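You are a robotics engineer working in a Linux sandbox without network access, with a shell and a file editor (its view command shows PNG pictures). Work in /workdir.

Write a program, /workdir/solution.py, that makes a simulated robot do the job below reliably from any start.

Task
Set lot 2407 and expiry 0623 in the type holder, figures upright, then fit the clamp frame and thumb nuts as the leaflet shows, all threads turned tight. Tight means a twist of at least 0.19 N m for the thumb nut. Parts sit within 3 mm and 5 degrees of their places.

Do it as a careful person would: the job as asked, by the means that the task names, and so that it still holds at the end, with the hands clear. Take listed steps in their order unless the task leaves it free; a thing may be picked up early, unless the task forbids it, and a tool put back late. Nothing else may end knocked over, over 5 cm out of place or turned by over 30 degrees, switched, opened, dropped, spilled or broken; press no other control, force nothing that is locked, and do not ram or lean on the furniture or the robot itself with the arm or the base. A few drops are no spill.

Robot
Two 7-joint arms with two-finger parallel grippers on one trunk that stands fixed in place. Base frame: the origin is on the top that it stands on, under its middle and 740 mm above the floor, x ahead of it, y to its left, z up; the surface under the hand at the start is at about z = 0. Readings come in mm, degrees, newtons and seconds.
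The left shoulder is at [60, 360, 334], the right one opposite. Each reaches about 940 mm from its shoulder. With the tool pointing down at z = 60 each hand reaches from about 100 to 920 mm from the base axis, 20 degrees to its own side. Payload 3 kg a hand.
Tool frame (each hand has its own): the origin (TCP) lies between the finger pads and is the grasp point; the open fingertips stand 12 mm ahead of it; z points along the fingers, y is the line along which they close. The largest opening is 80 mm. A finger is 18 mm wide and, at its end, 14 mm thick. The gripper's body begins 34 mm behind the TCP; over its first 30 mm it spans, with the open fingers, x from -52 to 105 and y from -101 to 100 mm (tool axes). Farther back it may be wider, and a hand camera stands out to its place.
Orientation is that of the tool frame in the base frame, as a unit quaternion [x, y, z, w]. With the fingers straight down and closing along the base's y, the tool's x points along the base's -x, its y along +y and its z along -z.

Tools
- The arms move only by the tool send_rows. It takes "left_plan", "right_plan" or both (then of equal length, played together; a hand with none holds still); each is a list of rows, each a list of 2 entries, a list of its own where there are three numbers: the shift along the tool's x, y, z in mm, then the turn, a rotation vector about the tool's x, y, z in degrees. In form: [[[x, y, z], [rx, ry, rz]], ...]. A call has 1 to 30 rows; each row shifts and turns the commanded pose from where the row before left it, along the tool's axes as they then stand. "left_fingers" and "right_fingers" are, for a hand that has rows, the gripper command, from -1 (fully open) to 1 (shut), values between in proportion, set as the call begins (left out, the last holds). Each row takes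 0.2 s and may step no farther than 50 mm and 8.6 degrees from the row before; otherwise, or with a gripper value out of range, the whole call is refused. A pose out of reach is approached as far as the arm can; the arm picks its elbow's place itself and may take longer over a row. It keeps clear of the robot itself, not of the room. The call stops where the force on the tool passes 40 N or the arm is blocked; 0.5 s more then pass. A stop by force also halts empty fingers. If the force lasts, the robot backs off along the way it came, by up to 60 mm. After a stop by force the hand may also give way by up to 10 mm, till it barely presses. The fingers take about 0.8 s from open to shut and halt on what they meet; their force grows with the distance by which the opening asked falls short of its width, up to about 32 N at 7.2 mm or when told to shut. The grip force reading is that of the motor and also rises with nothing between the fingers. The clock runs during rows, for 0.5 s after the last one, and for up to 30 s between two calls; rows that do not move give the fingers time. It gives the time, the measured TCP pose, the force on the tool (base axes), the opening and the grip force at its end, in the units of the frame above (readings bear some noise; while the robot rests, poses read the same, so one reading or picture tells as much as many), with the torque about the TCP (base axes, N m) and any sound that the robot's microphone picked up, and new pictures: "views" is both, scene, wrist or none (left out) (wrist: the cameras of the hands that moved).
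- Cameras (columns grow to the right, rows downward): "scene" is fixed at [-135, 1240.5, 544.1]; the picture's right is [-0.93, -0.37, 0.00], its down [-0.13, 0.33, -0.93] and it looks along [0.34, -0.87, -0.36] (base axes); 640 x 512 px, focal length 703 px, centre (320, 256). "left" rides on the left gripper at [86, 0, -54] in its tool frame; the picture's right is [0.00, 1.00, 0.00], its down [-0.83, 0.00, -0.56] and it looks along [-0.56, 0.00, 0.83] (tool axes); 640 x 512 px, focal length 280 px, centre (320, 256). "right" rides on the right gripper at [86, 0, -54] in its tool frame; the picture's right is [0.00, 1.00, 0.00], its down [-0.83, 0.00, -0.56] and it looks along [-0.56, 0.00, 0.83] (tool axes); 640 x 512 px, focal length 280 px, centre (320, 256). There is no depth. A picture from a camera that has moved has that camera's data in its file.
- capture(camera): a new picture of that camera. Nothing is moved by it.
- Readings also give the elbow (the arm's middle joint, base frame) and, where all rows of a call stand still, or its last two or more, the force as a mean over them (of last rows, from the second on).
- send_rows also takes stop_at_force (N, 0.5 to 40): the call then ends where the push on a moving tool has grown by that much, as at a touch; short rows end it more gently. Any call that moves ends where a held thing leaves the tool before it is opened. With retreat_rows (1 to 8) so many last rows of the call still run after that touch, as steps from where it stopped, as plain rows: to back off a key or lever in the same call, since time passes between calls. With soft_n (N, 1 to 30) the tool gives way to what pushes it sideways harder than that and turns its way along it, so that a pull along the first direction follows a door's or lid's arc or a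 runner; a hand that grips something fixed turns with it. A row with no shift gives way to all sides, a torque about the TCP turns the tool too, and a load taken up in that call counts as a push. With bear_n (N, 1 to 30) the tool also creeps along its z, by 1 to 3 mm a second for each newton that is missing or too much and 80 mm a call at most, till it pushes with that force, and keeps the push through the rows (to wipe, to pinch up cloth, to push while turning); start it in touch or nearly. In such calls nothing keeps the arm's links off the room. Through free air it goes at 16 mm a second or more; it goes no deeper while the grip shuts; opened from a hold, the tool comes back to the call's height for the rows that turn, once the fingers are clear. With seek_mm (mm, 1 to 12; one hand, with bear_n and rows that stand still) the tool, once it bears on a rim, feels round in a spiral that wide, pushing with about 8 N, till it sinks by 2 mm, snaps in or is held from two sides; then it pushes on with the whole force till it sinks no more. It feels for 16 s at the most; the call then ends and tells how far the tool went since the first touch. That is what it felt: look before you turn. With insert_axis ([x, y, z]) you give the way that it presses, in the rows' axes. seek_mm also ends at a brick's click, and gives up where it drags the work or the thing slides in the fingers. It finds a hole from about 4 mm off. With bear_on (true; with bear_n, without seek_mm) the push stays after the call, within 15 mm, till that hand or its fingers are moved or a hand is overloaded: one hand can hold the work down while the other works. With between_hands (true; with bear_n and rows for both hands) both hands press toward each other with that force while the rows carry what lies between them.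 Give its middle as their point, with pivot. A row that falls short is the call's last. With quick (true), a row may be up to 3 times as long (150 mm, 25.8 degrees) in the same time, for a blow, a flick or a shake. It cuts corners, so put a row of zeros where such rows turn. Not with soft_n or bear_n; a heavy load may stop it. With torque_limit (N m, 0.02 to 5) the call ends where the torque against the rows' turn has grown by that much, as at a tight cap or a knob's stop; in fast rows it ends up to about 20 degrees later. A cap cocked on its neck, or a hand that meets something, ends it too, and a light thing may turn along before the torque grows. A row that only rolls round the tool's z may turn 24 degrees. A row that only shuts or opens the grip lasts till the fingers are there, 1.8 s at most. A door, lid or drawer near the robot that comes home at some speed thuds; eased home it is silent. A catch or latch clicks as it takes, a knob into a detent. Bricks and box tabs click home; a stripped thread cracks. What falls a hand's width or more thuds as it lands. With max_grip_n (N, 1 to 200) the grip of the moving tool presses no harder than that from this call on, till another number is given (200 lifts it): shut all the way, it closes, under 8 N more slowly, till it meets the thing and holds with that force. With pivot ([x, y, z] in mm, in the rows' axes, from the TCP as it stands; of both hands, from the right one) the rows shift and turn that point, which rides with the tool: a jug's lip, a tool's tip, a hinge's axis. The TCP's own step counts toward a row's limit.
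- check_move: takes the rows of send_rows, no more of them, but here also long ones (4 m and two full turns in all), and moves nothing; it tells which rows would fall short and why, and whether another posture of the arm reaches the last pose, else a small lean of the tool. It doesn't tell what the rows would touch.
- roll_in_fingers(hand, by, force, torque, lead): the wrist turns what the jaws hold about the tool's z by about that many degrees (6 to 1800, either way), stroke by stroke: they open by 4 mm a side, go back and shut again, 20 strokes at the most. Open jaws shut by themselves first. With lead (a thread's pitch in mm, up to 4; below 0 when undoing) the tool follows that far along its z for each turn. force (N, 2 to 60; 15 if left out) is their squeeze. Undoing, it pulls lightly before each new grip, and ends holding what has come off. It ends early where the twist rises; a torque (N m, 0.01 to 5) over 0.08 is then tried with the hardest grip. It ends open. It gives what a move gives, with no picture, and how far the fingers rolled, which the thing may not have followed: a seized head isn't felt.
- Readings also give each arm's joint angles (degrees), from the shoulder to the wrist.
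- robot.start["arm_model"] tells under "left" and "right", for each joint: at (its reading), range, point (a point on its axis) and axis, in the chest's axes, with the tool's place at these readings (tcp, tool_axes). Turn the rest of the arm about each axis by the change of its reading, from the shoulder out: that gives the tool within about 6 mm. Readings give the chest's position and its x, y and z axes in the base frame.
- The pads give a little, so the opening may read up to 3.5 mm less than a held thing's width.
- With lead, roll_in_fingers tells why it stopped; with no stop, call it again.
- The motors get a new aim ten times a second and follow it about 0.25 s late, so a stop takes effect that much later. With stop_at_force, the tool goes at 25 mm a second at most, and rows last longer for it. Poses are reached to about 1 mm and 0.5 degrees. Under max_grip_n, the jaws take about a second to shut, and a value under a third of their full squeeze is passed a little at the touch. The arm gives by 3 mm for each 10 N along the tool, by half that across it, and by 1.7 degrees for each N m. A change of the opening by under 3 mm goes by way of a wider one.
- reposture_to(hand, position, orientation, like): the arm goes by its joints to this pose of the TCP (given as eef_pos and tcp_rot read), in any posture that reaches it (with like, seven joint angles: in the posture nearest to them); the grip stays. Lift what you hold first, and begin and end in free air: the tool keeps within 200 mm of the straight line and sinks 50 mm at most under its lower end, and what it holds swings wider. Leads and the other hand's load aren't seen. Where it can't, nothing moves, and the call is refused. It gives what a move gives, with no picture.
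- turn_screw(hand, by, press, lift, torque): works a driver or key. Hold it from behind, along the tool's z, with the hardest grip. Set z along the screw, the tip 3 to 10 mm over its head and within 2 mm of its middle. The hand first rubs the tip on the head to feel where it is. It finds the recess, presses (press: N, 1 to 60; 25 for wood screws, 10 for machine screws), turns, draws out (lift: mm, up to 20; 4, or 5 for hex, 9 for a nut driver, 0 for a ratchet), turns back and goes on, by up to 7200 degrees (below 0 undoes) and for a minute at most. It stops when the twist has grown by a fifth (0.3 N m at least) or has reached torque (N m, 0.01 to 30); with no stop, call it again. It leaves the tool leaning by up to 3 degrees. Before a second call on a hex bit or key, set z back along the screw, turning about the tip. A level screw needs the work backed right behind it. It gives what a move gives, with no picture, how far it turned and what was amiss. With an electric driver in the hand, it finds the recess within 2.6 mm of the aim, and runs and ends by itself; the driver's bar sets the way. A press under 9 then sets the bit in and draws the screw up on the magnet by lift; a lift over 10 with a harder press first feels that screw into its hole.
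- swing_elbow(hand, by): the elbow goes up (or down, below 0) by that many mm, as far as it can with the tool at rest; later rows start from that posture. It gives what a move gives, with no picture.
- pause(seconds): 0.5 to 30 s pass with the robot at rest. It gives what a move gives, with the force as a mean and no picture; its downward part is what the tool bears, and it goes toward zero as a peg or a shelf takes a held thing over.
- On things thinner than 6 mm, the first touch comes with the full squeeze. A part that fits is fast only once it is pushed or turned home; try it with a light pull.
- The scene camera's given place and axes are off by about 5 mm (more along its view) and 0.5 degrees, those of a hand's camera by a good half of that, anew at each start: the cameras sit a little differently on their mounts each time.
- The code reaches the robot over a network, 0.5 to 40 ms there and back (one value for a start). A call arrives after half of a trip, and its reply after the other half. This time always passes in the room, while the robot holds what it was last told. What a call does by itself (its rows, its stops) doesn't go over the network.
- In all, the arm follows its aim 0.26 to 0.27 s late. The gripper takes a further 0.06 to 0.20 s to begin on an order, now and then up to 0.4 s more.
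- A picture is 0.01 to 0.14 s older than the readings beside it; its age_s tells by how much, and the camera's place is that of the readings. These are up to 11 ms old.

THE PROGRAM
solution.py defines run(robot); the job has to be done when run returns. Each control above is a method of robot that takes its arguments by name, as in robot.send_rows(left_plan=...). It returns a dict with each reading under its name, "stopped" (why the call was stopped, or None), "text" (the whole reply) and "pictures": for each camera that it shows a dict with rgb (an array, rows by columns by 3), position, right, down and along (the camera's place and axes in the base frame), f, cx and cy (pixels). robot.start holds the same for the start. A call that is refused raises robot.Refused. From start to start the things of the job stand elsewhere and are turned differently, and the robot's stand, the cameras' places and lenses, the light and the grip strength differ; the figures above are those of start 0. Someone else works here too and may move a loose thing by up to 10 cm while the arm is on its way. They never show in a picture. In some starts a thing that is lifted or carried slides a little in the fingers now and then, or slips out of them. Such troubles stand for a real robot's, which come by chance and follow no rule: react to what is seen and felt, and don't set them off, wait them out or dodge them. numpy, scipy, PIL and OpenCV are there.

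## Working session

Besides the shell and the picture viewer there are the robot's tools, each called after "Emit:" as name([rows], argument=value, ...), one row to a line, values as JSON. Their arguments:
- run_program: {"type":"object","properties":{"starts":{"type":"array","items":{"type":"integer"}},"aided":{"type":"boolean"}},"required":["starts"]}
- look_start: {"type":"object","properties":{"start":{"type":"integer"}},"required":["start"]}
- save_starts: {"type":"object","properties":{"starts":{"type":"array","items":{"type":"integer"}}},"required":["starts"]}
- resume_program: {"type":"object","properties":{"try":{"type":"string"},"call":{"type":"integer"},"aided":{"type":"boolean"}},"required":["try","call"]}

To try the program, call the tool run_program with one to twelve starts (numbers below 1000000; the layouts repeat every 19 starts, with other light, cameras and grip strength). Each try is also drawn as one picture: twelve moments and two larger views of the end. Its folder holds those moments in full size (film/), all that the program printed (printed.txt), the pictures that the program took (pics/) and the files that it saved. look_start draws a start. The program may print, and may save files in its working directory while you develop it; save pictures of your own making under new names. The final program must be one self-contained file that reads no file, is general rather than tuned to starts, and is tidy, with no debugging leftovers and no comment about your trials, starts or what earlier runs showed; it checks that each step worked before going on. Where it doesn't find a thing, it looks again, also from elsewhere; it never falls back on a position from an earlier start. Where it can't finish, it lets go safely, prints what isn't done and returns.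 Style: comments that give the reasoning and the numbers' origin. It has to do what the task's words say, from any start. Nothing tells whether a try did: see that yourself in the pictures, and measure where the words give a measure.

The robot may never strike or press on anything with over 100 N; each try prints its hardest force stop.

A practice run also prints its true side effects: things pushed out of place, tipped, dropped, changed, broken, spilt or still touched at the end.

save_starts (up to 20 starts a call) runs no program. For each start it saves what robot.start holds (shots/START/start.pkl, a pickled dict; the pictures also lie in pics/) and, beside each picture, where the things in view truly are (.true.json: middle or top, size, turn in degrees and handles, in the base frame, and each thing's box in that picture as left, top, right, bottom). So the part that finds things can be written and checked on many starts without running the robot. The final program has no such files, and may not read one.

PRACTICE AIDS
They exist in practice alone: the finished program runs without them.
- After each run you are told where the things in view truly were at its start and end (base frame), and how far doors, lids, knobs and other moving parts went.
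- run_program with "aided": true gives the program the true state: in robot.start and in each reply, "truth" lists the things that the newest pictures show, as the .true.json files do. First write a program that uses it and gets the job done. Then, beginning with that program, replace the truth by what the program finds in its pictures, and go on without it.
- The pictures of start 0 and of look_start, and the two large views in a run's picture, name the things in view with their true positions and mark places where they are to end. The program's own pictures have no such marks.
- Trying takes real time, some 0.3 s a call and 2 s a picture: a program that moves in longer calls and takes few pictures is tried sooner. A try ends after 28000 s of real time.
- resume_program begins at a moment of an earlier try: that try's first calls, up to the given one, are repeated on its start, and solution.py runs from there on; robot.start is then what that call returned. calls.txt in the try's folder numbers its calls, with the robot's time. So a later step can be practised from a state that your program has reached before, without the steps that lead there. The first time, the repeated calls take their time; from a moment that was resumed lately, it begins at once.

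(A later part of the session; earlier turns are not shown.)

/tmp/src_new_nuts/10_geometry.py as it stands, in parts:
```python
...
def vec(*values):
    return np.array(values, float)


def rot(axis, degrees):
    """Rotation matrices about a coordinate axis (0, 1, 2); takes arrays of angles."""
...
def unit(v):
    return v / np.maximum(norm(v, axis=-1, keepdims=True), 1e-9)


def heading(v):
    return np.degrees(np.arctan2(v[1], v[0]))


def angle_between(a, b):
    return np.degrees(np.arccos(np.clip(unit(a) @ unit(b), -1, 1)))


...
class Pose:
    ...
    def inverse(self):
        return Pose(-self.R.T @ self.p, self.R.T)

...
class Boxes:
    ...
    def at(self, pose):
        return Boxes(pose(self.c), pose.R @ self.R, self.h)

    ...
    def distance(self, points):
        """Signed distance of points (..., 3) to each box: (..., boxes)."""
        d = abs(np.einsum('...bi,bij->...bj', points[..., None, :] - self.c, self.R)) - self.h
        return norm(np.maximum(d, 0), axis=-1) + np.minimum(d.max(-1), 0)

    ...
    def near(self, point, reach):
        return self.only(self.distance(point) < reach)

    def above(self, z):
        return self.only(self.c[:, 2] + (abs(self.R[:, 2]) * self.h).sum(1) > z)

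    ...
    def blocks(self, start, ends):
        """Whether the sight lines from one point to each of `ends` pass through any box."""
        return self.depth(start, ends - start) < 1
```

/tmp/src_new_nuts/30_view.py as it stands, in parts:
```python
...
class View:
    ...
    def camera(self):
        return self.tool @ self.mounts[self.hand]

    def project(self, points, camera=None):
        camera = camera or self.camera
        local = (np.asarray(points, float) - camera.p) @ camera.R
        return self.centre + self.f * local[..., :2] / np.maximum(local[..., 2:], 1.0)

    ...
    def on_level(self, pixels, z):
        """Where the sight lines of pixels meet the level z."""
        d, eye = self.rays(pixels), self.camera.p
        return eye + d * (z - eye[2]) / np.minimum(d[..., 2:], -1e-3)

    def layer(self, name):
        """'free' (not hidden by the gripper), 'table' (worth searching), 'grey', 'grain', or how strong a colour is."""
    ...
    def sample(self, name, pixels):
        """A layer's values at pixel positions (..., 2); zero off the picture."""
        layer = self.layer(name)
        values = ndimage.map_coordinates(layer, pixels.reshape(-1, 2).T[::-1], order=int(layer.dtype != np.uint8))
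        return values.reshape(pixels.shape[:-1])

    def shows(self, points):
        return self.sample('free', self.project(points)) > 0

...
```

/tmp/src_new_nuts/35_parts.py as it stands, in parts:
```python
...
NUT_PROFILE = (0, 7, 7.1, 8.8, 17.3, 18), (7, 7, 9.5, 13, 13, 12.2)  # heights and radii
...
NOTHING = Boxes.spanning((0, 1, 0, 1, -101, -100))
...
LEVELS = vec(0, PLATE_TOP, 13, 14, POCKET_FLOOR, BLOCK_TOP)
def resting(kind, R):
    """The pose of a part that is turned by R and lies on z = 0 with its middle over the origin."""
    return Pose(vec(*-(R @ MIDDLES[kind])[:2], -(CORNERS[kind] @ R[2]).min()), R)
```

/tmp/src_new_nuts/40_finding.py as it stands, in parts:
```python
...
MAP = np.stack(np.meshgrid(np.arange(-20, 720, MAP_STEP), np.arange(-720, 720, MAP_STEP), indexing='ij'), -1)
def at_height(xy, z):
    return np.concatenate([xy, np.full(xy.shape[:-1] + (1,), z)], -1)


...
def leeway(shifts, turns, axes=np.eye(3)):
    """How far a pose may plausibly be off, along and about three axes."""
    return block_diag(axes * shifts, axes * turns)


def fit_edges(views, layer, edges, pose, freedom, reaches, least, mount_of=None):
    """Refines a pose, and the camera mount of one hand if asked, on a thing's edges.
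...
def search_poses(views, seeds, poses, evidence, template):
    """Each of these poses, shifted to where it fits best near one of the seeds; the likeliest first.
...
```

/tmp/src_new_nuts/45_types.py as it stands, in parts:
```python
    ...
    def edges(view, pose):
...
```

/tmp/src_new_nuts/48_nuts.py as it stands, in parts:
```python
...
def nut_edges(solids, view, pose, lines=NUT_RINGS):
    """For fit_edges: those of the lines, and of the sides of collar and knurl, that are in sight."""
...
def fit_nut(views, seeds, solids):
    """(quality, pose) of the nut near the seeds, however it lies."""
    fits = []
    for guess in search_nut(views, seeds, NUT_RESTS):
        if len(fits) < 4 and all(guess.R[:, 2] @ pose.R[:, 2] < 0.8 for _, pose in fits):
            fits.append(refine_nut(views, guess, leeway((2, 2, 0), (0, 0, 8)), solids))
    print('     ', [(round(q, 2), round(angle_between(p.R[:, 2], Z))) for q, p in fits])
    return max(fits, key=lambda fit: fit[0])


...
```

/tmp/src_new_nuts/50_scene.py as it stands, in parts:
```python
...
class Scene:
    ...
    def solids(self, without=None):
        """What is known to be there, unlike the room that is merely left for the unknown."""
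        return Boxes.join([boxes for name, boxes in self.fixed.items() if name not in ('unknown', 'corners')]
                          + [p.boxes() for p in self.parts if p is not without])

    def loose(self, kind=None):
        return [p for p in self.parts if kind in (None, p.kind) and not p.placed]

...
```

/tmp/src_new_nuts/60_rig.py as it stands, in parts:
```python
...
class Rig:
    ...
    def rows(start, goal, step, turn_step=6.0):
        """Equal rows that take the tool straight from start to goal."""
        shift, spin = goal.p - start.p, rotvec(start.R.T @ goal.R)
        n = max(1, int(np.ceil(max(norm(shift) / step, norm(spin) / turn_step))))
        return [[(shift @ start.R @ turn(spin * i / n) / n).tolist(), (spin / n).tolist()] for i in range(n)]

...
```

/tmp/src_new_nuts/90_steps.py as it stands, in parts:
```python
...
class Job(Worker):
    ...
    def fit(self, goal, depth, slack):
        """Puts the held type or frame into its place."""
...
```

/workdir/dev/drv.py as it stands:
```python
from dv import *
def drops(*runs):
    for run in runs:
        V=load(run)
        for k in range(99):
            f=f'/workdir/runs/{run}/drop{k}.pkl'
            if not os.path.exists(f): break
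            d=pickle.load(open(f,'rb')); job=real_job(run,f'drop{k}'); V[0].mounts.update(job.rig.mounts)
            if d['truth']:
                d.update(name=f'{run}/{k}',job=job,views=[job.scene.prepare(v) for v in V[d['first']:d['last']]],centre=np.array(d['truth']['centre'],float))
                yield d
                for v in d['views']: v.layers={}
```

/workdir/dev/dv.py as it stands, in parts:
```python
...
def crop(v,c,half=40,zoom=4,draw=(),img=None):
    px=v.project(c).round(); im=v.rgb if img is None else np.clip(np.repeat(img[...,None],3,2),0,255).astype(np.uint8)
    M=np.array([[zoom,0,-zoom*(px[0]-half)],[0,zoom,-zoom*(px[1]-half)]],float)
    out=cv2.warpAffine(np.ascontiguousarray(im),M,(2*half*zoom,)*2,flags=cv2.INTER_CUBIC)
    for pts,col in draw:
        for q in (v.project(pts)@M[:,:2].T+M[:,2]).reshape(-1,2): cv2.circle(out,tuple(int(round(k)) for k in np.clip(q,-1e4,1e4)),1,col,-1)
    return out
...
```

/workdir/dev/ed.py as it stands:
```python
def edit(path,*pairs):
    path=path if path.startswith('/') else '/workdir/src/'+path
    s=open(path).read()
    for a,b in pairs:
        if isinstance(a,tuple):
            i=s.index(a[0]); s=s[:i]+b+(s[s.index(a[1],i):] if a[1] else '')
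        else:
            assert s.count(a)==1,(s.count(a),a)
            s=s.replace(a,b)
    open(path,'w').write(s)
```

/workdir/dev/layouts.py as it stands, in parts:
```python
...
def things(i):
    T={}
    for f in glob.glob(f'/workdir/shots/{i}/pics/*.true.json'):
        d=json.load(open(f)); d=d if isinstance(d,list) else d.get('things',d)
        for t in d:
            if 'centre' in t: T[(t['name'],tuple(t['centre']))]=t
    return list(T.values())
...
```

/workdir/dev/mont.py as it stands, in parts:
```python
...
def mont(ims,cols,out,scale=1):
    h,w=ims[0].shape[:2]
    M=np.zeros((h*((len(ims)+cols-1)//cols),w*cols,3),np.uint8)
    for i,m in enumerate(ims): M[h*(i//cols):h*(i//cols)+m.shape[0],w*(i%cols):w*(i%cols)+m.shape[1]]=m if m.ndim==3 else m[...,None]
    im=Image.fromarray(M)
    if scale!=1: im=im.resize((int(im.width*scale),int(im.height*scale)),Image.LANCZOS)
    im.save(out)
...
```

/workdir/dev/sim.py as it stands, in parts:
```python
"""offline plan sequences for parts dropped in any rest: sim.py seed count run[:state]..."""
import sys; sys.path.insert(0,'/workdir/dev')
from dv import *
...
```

Emit:
resume_program(try="031_start65", call=260, aided=true)

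```text
start 65: the program ran to its end; ended at 1101 s after 330 calls; force stops 0; side effects: none; picture: runs/036_start65/film.png
truly, at the start (base frame, mm): figure two type middle [505.0, 336.0, 14.0], turned -27.0 degrees; figure four type middle [464.0, 330.0, 14.0], turned 65.0 degrees; figure zero type middle [221.0, 265.0, 14.0], turned 90.0 degrees; figure seven type middle [328.0, 120.0, 14.0], turned 92.0 degrees; figure zero type middle [161.0, 252.0, 14.0], turned -87.0 degrees; figure six type middle [266.0, 234.0, 14.0], turned -59.0 degrees; figure two type middle [419.0, 125.0, 14.0], turned 48.0 degrees; figure three type middle [404.0, 178.0, 14.0], turned 96.0 degrees; blue clamp frame middle [373.0, -205.0, 18.0], turned -97.0 degrees; thumb nut middle [337.0, 66.0, 9.0], turned -32.0 degrees; code leaflet middle [576.0, 71.0, 133.0], turned -88.0 degrees; figure one type middle [390.0, 341.0, 22.0], turned -90.0 degrees; type brush middle [635.0, 570.0, 17.0], turned -100.0 degrees; figure five type middle [340.0, 341.0, 22.0], turned -90.0 degrees; type board middle [365.0, 325.0, 7.0], turned -90.0 degrees; figure eight type middle [340.0, 245.0, 22.0], turned -90.0 degrees
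truly, at the end (base frame, mm): figure two type middle [260.0, -3.0, 34.0], turned -90.0 degrees; figure four type middle [260.0, 104.0, 34.0], turned -90.0 degrees; figure zero type middle [260.0, 84.0, 34.0], turned -90.0 degrees; figure seven type middle [260.0, 66.0, 34.0], turned -90.0 degrees; figure zero type middle [260.0, 35.0, 34.0], turned 90.0 degrees; figure six type middle [260.0, 15.0, 34.0], turned -90.0 degrees; figure two type middle [260.0, 123.0, 34.0], turned -90.0 degrees; figure three type middle [260.0, -23.0, 34.0], turned -90.0 degrees; blue clamp frame middle [260.0, 49.0, 36.0], turned -90.0 degrees; thumb nut middle [393.0, -471.0, 9.0], turned 112.0 degrees; thumb nut middle [311.0, 184.0, 13.0], turned -102.0 degrees; magnifying glass middle [635.0, -450.0, 9.0], turned -70.0 degrees
```

Emit:
resume_program(try="031_start66", call=233, aided=true)

```text
start 66: the program ran to its end; ended at 1368 s after 490 calls; force stops 0; side effects: none; picture: runs/037_start66/film.png
truly, at the start (base frame, mm): figure two type middle [362.0, -70.0, 14.0], turned 17.0 degrees; figure four type middle [182.0, 129.0, 14.0], turned -86.0 degrees; figure zero type middle [207.0, 311.0, 14.0], turned -164.0 degrees; figure seven type middle [362.0, 44.0, 14.0], turned -50.0 degrees; figure zero type middle [398.0, 388.0, 14.0], turned 178.0 degrees; figure six type middle [380.0, 97.0, 14.0], turned 8.0 degrees; figure two type middle [447.0, 111.0, 14.0], turned -123.0 degrees; figure three type middle [543.0, 126.0, 14.0], turned -136.0 degrees; blue clamp frame middle [385.0, -239.0, 18.0], turned -78.0 degrees; thumb nut middle [423.0, 60.0, 9.0], turned -140.0 degrees; thumb nut middle [242.0, -288.0, 9.0], turned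 -50.0 degrees; code leaflet middle [587.0, -161.0, 133.0], turned -92.0 degrees; type brush middle [635.0, 470.0, 17.0], turned -100.0 degrees; figure one type middle [390.0, 241.0, 22.0], turned -90.0 degrees; figure five type middle [340.0, 241.0, 22.0], turned -90.0 degrees; type board middle [365.0, 225.0, 7.0], turned -90.0 degrees
truly, at the end (base frame, mm): figure two type middle [260.0, 22.0, 34.0], turned -90.0 degrees; figure four type middle [260.0, 3.0, 34.0], turned -90.0 degrees; figure zero type middle [260.0, -65.0, 34.0], turned -90.0 degrees; figure seven type middle [260.0, -35.0, 34.0], turned -90.0 degrees; figure zero type middle [260.0, -16.0, 34.0], turned 90.0 degrees; figure six type middle [260.0, -85.0, 34.0], turned -90.0 degrees; figure two type middle [260.0, -104.0, 34.0], turned -90.0 degrees; figure three type middle [260.0, -123.0, 34.0], turned -90.0 degrees; blue clamp frame middle [260.0, -51.0, 36.0], turned -90.0 degrees; thumb nut middle [485.0, -95.0, 11.0], turned -174.0 degrees; thumb nut middle [429.0, -25.0, 9.0], turned 31.0 degrees; code leaflet middle [588.0, -162.0, 133.0], turned -93.0 degrees; frame rest middle [384.0, -235.0, 7.0], turned -78.0 degrees; type board middle [365.0, 225.0, 7.0], turned -90.0 degrees
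```

Emit:
resume_program(try="031_start73", call=250, aided=true)

```text
start 73: the program ran to its end; ended at 1140 s after 374 calls; force stops 0; side effects: none; picture: runs/038_start73/film.png
truly, at the start (base frame, mm): figure two type middle [231.0, 269.0, 14.0], turned 70.0 degrees; figure four type middle [450.0, 183.0, 14.0], turned 174.0 degrees; figure zero type middle [366.0, 29.0, 14.0], turned 71.0 degrees; figure seven type middle [324.0, -9.0, 14.0], turned 62.0 degrees; figure zero type middle [174.0, 85.0, 14.0], turned -94.0 degrees; figure six type middle [461.0, 75.0, 14.0], turned -64.0 degrees; figure two type middle [342.0, -150.0, 14.0], turned 2.0 degrees; figure three type middle [388.0, 94.0, 14.0], turned -153.0 degrees; blue clamp frame middle [312.0, -322.0, 18.0], turned -67.0 degrees; thumb nut middle [364.0, -98.0, 9.0], turned 178.0 degrees; thumb nut middle [471.0, -256.0, 9.0], turned 86.0 degrees; code leaflet middle [605.0, -33.0, 133.0], turned -87.0 degrees; frame rest middle [312.0, -322.0, 7.0], turned -67.0 degrees; figure one type middle [390.0, 241.0, 22.0], turned -90.0 degrees; figure eight type middle [340.0, 145.0, 22.0], turned -90.0 degrees; type board middle [365.0, 225.0, 7.0], turned -90.0 degrees
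truly, at the end (base frame, mm): figure two type middle [260.0, -104.0, 34.0], turned -90.0 degrees; figure four type middle [260.0, 3.0, 34.0], turned -90.0 degrees; figure zero type middle [260.0, -16.0, 34.0], turned 90.0 degrees; figure seven type middle [260.0, -35.0, 34.0], turned -90.0 degrees; figure zero type middle [260.0, -66.0, 34.0], turned -90.0 degrees; figure six type middle [260.0, -84.0, 34.0], turned -90.0 degrees; figure three type middle [260.0, -122.0, 34.0], turned -90.0 degrees; blue clamp frame middle [260.0, -50.0, 36.0], turned -90.0 degrees; thumb nut middle [-38.0, -37.0, 13.0], turned 113.0 degrees; thumb nut middle [487.0, -385.0, 13.0], turned 133.0 degrees; figure eight type middle [341.0, 146.0, 22.0], turned -92.0 degrees; frame rest middle [312.0, -322.0, 7.0], turned -67.0 degrees; type board middle [365.0, 225.0, 7.0], turned -90.0 degrees
```

```bash
cd /workdir && grep -a -h 'DROP\|Trace\|Error' runs/03[678]_*/log.txt | cut -c1-150; python - <<'EOF'
import sys; sys.path.insert(0,'/workdir/dev')
from ed import edit
edit('48_nuts.py',("    print('     ', [(round(q, 2), round(angle_between(p.R[:, 2], Z))) for q, p in fits])\n",""))
EOF
cat > /tmp/t2.py <<'EOF'
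# fit at the true place: drops
import sys; sys.path.insert(0,'/workdir/dev')
from drv import *
import time
ims=[]; bad=0; rows=[]
for d in drops(*sys.argv[1:]):
    sc=d['job'].scene; t=time.time(); c=d['centre']; tilt=d['truth']['tilt']
    for p in sc.loose('nut'):
        if norm(p.middle-c)<8: sc.parts.remove(p)
    vs=[v for v in d['views'] if v.shows(c) and not sc.solids().blocks(v.camera.p,c[None]+8*Z)[0] and any(norm(t['centre']-c)<2 for t in v.truth)][-3:]
    if len(vs)<2: continue
    out=[]
    for use in [vs[:2]]+[[v] for v in vs]:
        seeds=np.array([use[0].on_level(use[0].project(c)+(4,-3),z+11)-11*Z for z in (*LEVELS,40,46)]); seeds=seeds[(sc.solids().distance(seeds).min(1)<7)&(sc.solids().distance(seeds+12*Z).min(1)>0)]
        q,pose=fit_nut(use,seeds,sc.solids().near(c,90)); off=norm(pose(9*Z)-c); ok=off<3 and abs(angle_between(pose.R[:,2],Z)-tilt)<15
        out.append(f"{q:.2f}"+('' if ok else f"!{angle_between(pose.R[:,2],Z):.0f}/{off:.0f}")); rows.append((len(use),ok,q))
        if not ok:
            for v in use[:1]: ims.append(crop(v,c,27,3,[(pose(nut_edges(NOTHING,v,pose)[:,0]),(255,0,0))])); cv2.putText(ims[-1],f"{d['name'][1:3]}/{d['name'].split('/')[1]} n{len(use)} t{tilt}",(3,14),0,.45,(255,255,0),1)
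    print(d['name'],'tilt',tilt,'z',c[2],*out,flush=True)
r=np.array(rows)
for n in (1,2): k=r[:,0]==n; print(n,'views: ok',int(r[k,1].sum()),'of',k.sum(),'q ok',np.percentile(r[k&(r[:,1]>0),2],(0,10,50)))
if ims: mont(ims[:40],8,'/tmp/m.png')
EOF
python /tmp/t2.py 032_start64 036_start65 037_start66 038_start73
```

```text
DROP 0 nut beside 1 6 (array([185., 116.,   9.]), 87.0, 0)
DROP 1 nut near 6 11 (array([-33., -42.,  17.]), 88.0, 180)
DROP 2 nut far 11 16 (array([ 105., -176.,   15.]), 148.0, 131)
DROP 3 nut beside 16 21 (array([ 51., 134.,  13.]), -102.0, 90)
DROP 4 nut over 22 27 (array([   0., -118.,   55.]), -65.0, 0)
DROP 5 nut near 27 32 (array([ 224., -381.,   13.]), -74.0, 90)
DROP 6 nut far 32 37 (array([  57., -261.,    9.]), -138.0, 180)
DROP 7 nut beside 37 42 (array([  43., -110.,   11.]), -37.0, 48)
DROP 8 nut near 42 47 (array([208., -53.,   9.]), 25.0, 180)
DROP 9 nut over 47 52 (array([ -52., -242.,    9.]), 22.0, 180)
DROP 10 nut far 52 57 (array([68., 14.,  9.]), 13.0, 180)
DROP 11 nut near 57 62 (array([ 15., 111.,  49.]), 151.0, 180)
DROP 12 nut far 62 67 (array([ 133., -521.,    9.]), 112.0, 0)
DROP 0 nut beside 1 6 (array([109., 153.,  11.]), -98.0, 52)
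DROP 1 nut near 6 11 (array([-82., -48.,   9.]), 78.0, 180)
DROP 2 nut far 11 16 (array([ 214., -422.,   11.]), 142.0, 51)
DROP 3 nut beside 16 21 (array([164.,  20.,   9.]), -79.0, 180)
DROP 4 nut near 21 26 (array([150., 142.,  11.]), 17.0, 51)
DROP 5 nut over 26 31 (array([-144.,  104.,   11.]), 130.0, 50)
DROP 6 nut far 31 36 (array([186., -86.,   9.]), -102.0, 180)
DROP 7 nut near 36 41 (array([44., 59., 11.]), -61.0, 47)
DROP 8 nut far 41 46 (array([168.,  23.,   9.]), 33.0, 180)
DROP 9 nut over 47 52 (array([  -0., -118.,   55.]), -143.0, 0)
DROP 10 nut near 52 57 (array([220., 111.,   9.]), 124.0, 180)
DROP 11 nut far 57 62 (array([144.,  52.,  11.]), 105.0, 51)
DROP 12 nut beside 62 67 (array([159.,  -0.,  13.]), -106.0, 90)
DROP 13 nut near 67 72 (array([-40., 214.,   9.]), -158.0, 0)
DROP 14 nut over 72 77 (array([  -0., -118.,   55.]), -90.0, 0)
DROP 15 nut far 77 82 (array([ 72., 311.,  22.]), 124.0, 0)
DROP 16 nut near 82 87 (array([-257., -109.,    9.]), 39.0, 180)
DROP 17 nut far 87 92 (array([225., -45.,  11.]), -174.0, 49)
DROP 0 nut beside 1 6 (array([232., 150.,  13.]), 6.0, 90)
DROP 1 nut near 6 11 (array([ -13., -147.,   21.]), -16.0, 90)
DROP 2 nut far 11 16 (array([ 231., -110.,    9.]), -22.0, 180)
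DROP 3 nut beside 16 21 (array([126., 117.,   9.]), -96.0, 0)
DROP 4 nut near 21 26 (array([-54.,  33.,  14.]), -140.0, 154)
DROP 5 nut over 26 31 (array([  2., 105.,  53.]), -101.0, 161)
DROP 6 nut far 31 36 (array([171., 241.,   9.]), -155.0, 180)
DROP 7 nut near 36 41 (array([ 99., 130.,  13.]), -13.0, 90)
DROP 8 nut far 41 46 (array([ 227., -335.,   13.]), 133.0, 90)
DROP 9 nut over 47 52 (array([   0., -118.,   55.]), 59.0, 0)
DROP 10 nut near 52 57 (array([ 77., 132.,  11.]), 141.0, 50)
DROP 11 nut far 57 62 (array([238., -24.,  13.]), -22.0, 90)
DROP 12 nut beside 62 67 (array([ 244., -103.,   12.]), 6.0, 70)
DROP 13 nut near 67 71 (array([-298.,   13.,   13.]), 113.0, 90)
032_start64/1 tilt 50 z 11.0 0.51 0.54 0.49
032_start64/2 tilt 90 z 13.0 0.45!90/8 0.44!50/16 0.55!90/9
032_start64/3 tilt 50 z 11.0 0.56 0.59 0.51
032_start64/5 tilt 153 z 54.0 0.36!180/2 0.34!180/50 0.24!50/8
032_start64/8 tilt 180 z 9.0 0.77 0.77 0.78
032_start64/9 tilt 0 z 55.0 0.76 0.76!0/7 0.44!0/18
032_start64/11 tilt 180 z 9.0 0.77 0.80 0.77
032_start64/12 tilt 90 z 13.0 0.32 0.42 0.32!90/11
036_start65/0 tilt 0 z 9.0 0.65 0.64 0.69!50/7 0.70
036_start65/1 tilt 180 z 17.0 0.73 0.69 0.76!180/9 0.74
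036_start65/2 tilt 131 z 15.0 0.48!50/7 0.53!50/4 0.49!50/7 0.50!50/7
036_start65/3 tilt 90 z 13.0 0.58 0.52 0.67 0.63
036_start65/4 tilt 0 z 55.0 0.76 0.71!0/15 0.43!50/63 0.23!90/20
036_start65/5 tilt 90 z 13.0 0.41 0.51!90/4 0.42!90/8 0.39
036_start65/6 tilt 180 z 9.0 0.80 0.87!0/1 0.80 0.75
036_start65/7 tilt 48 z 11.0 0.73 0.82 0.68 0.83
036_start65/8 tilt 180 z 9.0 0.80 0.79 0.82 0.79
036_start65/9 tilt 180 z 9.0 0.76 0.79 0.74 0.67
036_start65/10 tilt 180 z 9.0 0.76 0.77 0.75 0.80
036_start65/11 tilt 180 z 49.0 0.81 0.80!180/8 0.55!50/9 0.64!0/6
036_start65/12 tilt 0 z 9.0 0.68 0.72 0.67!50/7 0.56
037_start66/0 tilt 52 z 11.0 0.70 0.60 0.83 0.63
037_start66/1 tilt 180 z 9.0 0.80 0.79 0.81 0.73
037_start66/2 tilt 51 z 11.0 0.45 0.49 0.49 0.60
037_start66/3 tilt 180 z 9.0 0.73 0.74 0.72 0.67
037_start66/4 tilt 51 z 11.0 0.58 0.58 0.57 0.61
037_start66/5 tilt 50 z 11.0 0.64 0.61 0.72 0.79
037_start66/6 tilt 180 z 9.0 0.80 0.84 0.78 0.70
037_start66/7 tilt 47 z 11.0 0.65 0.48 0.83 0.62
037_start66/8 tilt 180 z 9.0 0.74 0.76 0.72!0/1 0.70
037_start66/9 tilt 0 z 55.0 0.85 0.78!0/6 0.72!0/7 0.74!0/6
037_start66/10 tilt 180 z 9.0 0.79 0.80 0.79 0.71
037_start66/11 tilt 51 z 11.0 0.53 0.68 0.46 0.65
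037_start66/12 tilt 90 z 13.0 0.46 0.50 0.42 0.41!90/9
037_start66/13 tilt 0 z 9.0 0.74 0.78 0.73 0.44!50/4
037_start66/14 tilt 0 z 55.0 0.81 0.70!0/15 0.48!50/58 0.71!0/6
037_start66/15 tilt 0 z 22.0 0.62 0.73!0/5 0.60!50/10 0.36!50/3
037_start66/16 tilt 180 z 9.0 0.75 0.75!0/1 0.77 0.79
037_start66/17 tilt 49 z 11.0 0.69 0.62 0.81 0.56
038_start73/0 tilt 90 z 13.0 0.41!90/5 0.44 0.53 0.47!90/3
038_start73/1 tilt 90 z 21.0 0.56 0.49!90/9 0.65!90/8 0.37!90/14
038_start73/2 tilt 180 z 9.0 0.86 0.89 0.83 0.84
038_start73/3 tilt 0 z 9.0 0.67 0.76 0.59 0.45!50/3
038_start73/4 tilt 154 z 14.0 0.60!0/5 0.63!180/7 0.70!0/5 0.44!50/4
038_start73/5 tilt 161 z 53.0 0.63!180/3 0.67!0/12 0.69!180/13 0.57!50/4
038_start73/6 tilt 180 z 9.0 0.82 0.87 0.78 0.81
038_start73/7 tilt 90 z 13.0 0.45 0.54 0.45!50/13 0.39
038_start73/8 tilt 90 z 13.0 0.48 0.60 0.41!0/8 0.46!90/8
038_start73/9 tilt 0 z 55.0 0.81 0.79!0/7 0.76!0/6 0.51!0/16
038_start73/10 tilt 50 z 11.0 0.55 0.55 0.53 0.56
038_start73/11 tilt 90 z 13.0 0.32!50/3 0.33!50/3 0.38!90/7 0.33!50/8
038_start73/12 tilt 70 z 12.0 0.37!50/3 0.34!50/4 0.41!50/6 0.35!50/4
038_start73/13 tilt 90 z 13.0 0.12!90/19 0.37!90/16 0.13!90/20
1 views: ok 90 of 150 q ok [0.39 0.49 0.71]
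2 views: ok 44 of 53 q ok [0.32 0.46 0.73]
```

View /tmp/m.png

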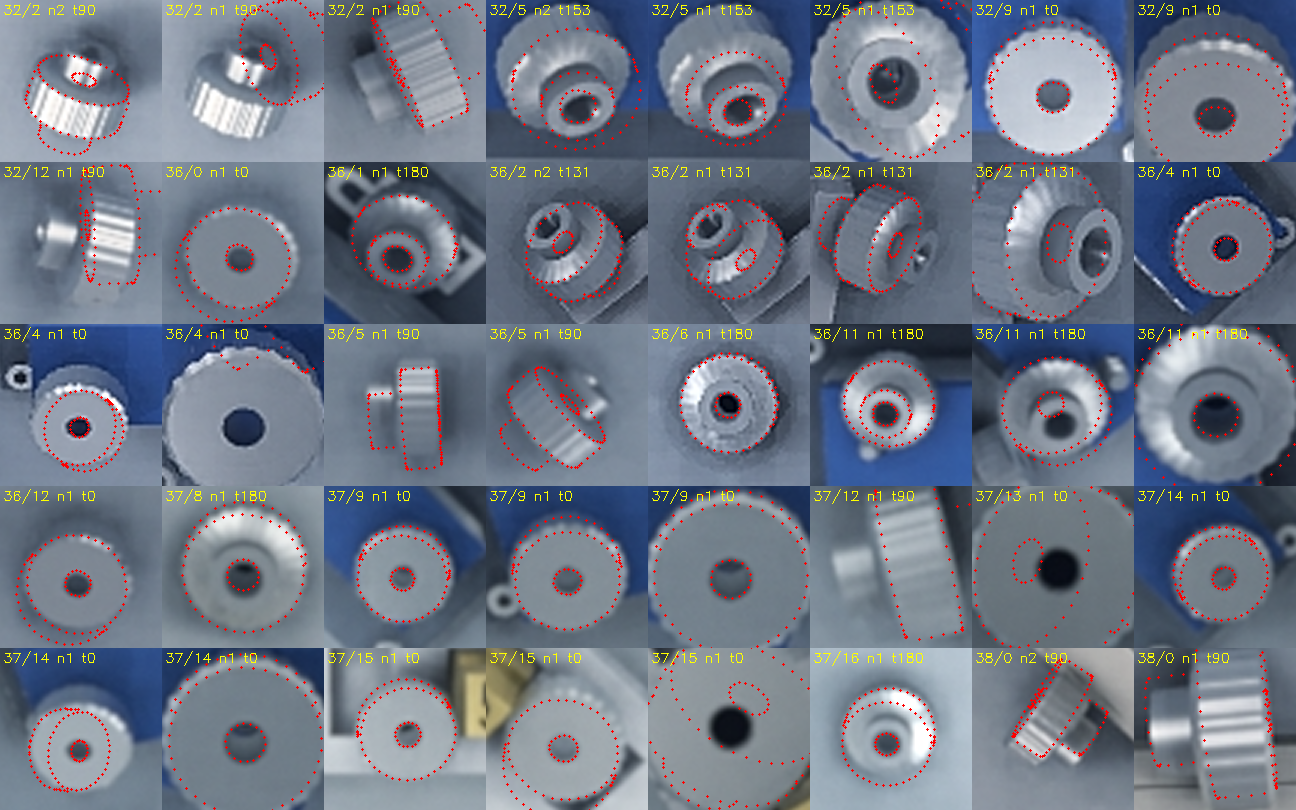

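```bash
cd /workdir && cat > src/48_nuts.py <<'EOF'


# ---------------------------------------------------------------------------
# Finding thumb nuts. They are as grey as the table, so it is done by the direction of edges.
# ---------------------------------------------------------------------------

def nut_rests(tilts):
    return [resting('nut', rot(2, yaw) @ rot(0, tilt)) for tilt in tilts
            for yaw in np.linspace(0, 360, max(round(24 * np.sin(np.radians(tilt))), 1), endpoint=False)]


# Upright, tipped on to the edges of collar and knurl, on the knurl alone, upside down; and leaning on something.
NUT_RESTS, NUT_LEANS = nut_rests((0, 50, 90, 180)), nut_rests((25, 70, 112, 135, 157))


def ring(z, radius, count, lengthwise=False):
    """Rows of (point, direction of the edge there) round a nut's axis."""
    radial = rot(2, np.linspace(0, 360, count, endpoint=False))[..., 0]
    return np.stack([z * Z + radius * radial, 0 * radial + Z if lengthwise else np.cross(Z, radial)], 1)


NUT_RINGS = np.concatenate([ring(0, 3.4, 18), ring(0, 7, 24), ring(8.8, 13, 40), ring(18, 12.3, 40), ring(18, 3.2, 18)])
NUT_STREAKS = np.concatenate([ring(z, radius, 24, True) for z, radius in ((11.5, 13), (15, 13), (2.3, 7), (4.7, 7))])  # ribs and gleams
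NUT_FACE = np.concatenate([ring(18, 6.3, 14), ring(18, 9.3, 20)])  # quite plain


def in_sight(solids, view, pose, lines):
    """Rows of (point, direction, direction across as seen) for those of a nut's lines that nothing hides."""
    points, along = lines.transpose(1, 0, 2)
    sight = unit(pose.inverse()(view.camera.p) - points)
    way = points[:, None] + vec(1, 2, 4, 7, 11, 16)[:, None] * sight[:, None]
    keep = (norm(way[..., :2], axis=-1) > np.interp(way[..., 2], *NUT_PROFILE, 0, 0) - 0.25).all(1)
    keep &= ~solids.blocks(view.camera.p, pose(way[:, 2]))
    return np.stack([points, along, np.cross(along, sight)], 1)[keep]


def nut_edges(solids, view, pose):
    """For fit_edges: the rings, and the lines where collar and knurl curve out of sight."""
    eye = pose.inverse()(view.camera.p)
    sides = [(z * Z + radius * rot(2, heading(eye) + s * np.degrees(np.arccos(radius / norm(eye[:2]))))[:, 0], Z)
             for radius, heights in ((7, (1.5, 3.5, 5.5)), (13, (10, 12, 14, 16))) if norm(eye[:2]) > 50
             for z in heights for s in (-1, 1)]
    return in_sight(solids, view, pose, np.concatenate([NUT_RINGS, np.reshape(sides, (-1, 2, 3))]))


def nut_marks(solids, view, pose):
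    """Pixels of a nut and, for each, weights for the real part, imaginary part and size of the grain there."""
    lines = np.concatenate([nut_edges(solids, view, pose), in_sight(solids, view, pose, NUT_STREAKS)])
    pixels, plain = view.project(pose(lines[:, 0])), view.project(pose(in_sight(solids, view, pose, NUT_FACE)[:, 0]))
    grain = -(unit(view.project(pose(lines[:, 0] + 0.1 * lines[:, 1])) - pixels) @ (1, 1j)) ** 2 * norm(lines[:, 2], axis=1)
    facing_us = abs(unit(view.camera.p - pose.p) @ pose.R[:, 2])
    return np.r_[pixels, plain], np.r_[np.c_[grain.real, grain.imag, 0 * grain.real], np.tile(-PLAIN * facing_us * Z, (len(plain), 1))]


PLAIN, BASE = 1.0, 0.1


def grain_parts(grain):
    return np.stack([grain.real, grain.imag, abs(grain) - 0.4], -1)


def search_nut(views, seeds, poses):
    def template(view, pose, corner, size):
        pixels, weights = nut_marks(NOTHING, view, pose)
        columns, rows = np.clip(pixels - corner, 0, size[0] - 1).round().astype(int).T
        pattern = np.zeros(size + (3,))
        np.add.at(pattern, (rows, columns), weights * size[0])
        return cv2.GaussianBlur(pattern, (0, 0), 0.7)

    return search_poses(views, seeds, poses, lambda view: grain_parts(view.layer('grain')) * view.layer('table')[..., None], template)


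def refine_nut(views, pose, freedom, solids, reaches=(1.5, 1, 0.7)):
    """(quality, pose) after a fit of its edges."""
    pose = fit_edges(views, 'grey', partial(nut_edges, solids), pose, freedom, reaches, -0.015)[0]
    agreement, count = 0, 0
    for view in views:
        pixels, weights = nut_marks(solids, view, pose)
        weights *= view.sample('free', pixels)[:, None]
        agreement += (grain_parts(view.sample('grain', pixels)) * weights).sum()
        count += 0.5 * norm(weights, axis=1).sum() + 70 * (weights != 0).any(1).mean() if len(pixels) else 0
    return agreement / max(count, 80), pose


def fit_nut(views, seeds, solids):
    """(quality, pose) of the nut near the seeds, however it lies."""
    fits = []
    for seed in seeds:
        propped = solids.above(seed[2] + 1).distance(seed + 5 * Z).min(initial=99) < 25
        for poses, freedom, doubt in [(NUT_RESTS, leeway((2, 2, 0), (0, 0, 8)), 0)] + propped * [(NUT_LEANS, leeway(2, 10), 0.05)]:
            tried = []
            for guess in search_nut(views, seed[None], poses):
                if len(tried) < 4 and all(guess.R[:, 2] @ axis < 0.8 for axis in tried):
                    tried.append(guess.R[:, 2])
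                    quality, pose = refine_nut(views, guess, freedom, solids)
                    fits.append((quality - doubt, pose))
    return max(fits, key=lambda fit: fit[0])


def busy_places(view, known):
    """(score, place), where edges of many directions crowd together; they count less on known things."""
    pixels = view.project(at_height(MAP, 12))
    seen = view.sample('table', pixels)
    grain = view.sample('grain', pixels) * seen
    score = ndimage.gaussian_filter(abs(grain) ** 2, 3.5) - abs(ndimage.gaussian_filter(grain, 3.5))
    peaks = (score > 0.05) & (score == ndimage.maximum_filter(score, 11)) & (seen > 0)
    places = at_height(MAP[peaks], 12)
    return list(zip(score[peaks] * np.where(known.blocks(view.camera.p, places), 0.4, 1), places))
EOF
sed -i 's/for use in \[vs\[:2\]\]+\[\[v\] for v in vs\]:/for use in [vs[:2],vs[1:],vs[:1]]:/' /tmp/t2.py
time python /tmp/t2.py 032_start64 036_start65 037_start66 038_start73 | grep '!\|views'
```

```text
Traceback (most recent call last):
  File "/tmp/t2.py", line 15, in <module>
    q,pose=fit_nut(use,seeds,sc.solids().near(c,90)); off=norm(pose(9*Z)-c); ok=off<3 and abs(angle_between(pose.R[:,2],Z)-tilt)<15
           ~~~~~~~^^^^^^^^^^^^^^^^^^^^^^^^^^^^^^^^^^
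  File "/workdir/src/48_nuts.py", line 90, in fit_nut
    for poses, freedom, doubt in [(NUT_RESTS, leeway((2, 2, 0), (0, 0, 8)), 0)] + propped * [(NUT_LEANS, leeway(2, 10), 0.05)]:
                                                                                  ~~~~~~~~^~~~~~~~~~~~~~~~~~~~~~~~~~~~~~~~~~~~
TypeError: can't multiply sequence by non-int of type 'numpy.bool'

real	0m1.246s
user	0m1.302s
sys	0m0.134s
```

View /tmp/m.png

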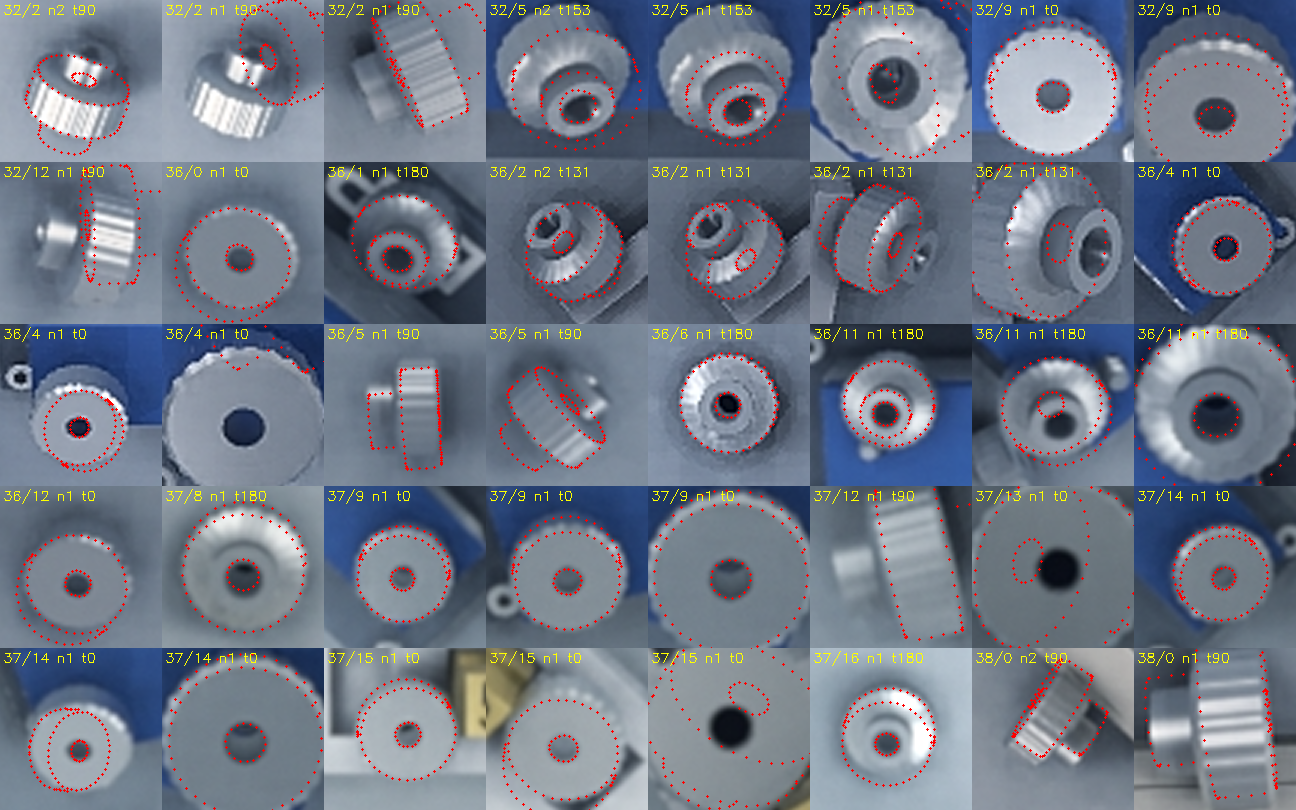

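```bash
cd /workdir && sed -i 's/+ propped \* \[/+ int(propped) * [/' src/48_nuts.py && time python /tmp/t2.py 032_start64 036_start65 037_start66 038_start73 | grep '!\|views'
```

```text
032_start64/12 tilt 90 z 13.0 0.40 0.32!90/12 0.47
036_start65/1 tilt 180 z 17.0 0.52 0.54 0.51!180/8
036_start65/4 tilt 0 z 55.0 0.57 0.53 0.57!0/6
036_start65/5 tilt 90 z 13.0 0.44 0.36 0.40!90/6
036_start65/11 tilt 180 z 49.0 0.58 0.58 0.58!180/6
037_start66/7 tilt 47 z 11.0 0.49 0.57 0.54!60/6
037_start66/15 tilt 0 z 22.0 0.49 0.45 0.54!0/5
038_start73/0 tilt 90 z 13.0 0.43 0.42!90/8 0.50!90/5
038_start73/4 tilt 154 z 14.0 0.47 0.56 0.46!180/4
038_start73/11 tilt 90 z 13.0 0.33 0.28!90/6 0.43!90/10
038_start73/13 tilt 90 z 13.0 0.11!90/16 0.13!180/17 0.09!90/22
1 views: ok 50 of 62 q ok [0.31 0.41 0.53]
2 views: ok 94 of 97 q ok [0.31 0.4  0.51]
real	3m42.698s
user	3m41.838s
sys	0m0.952s
```

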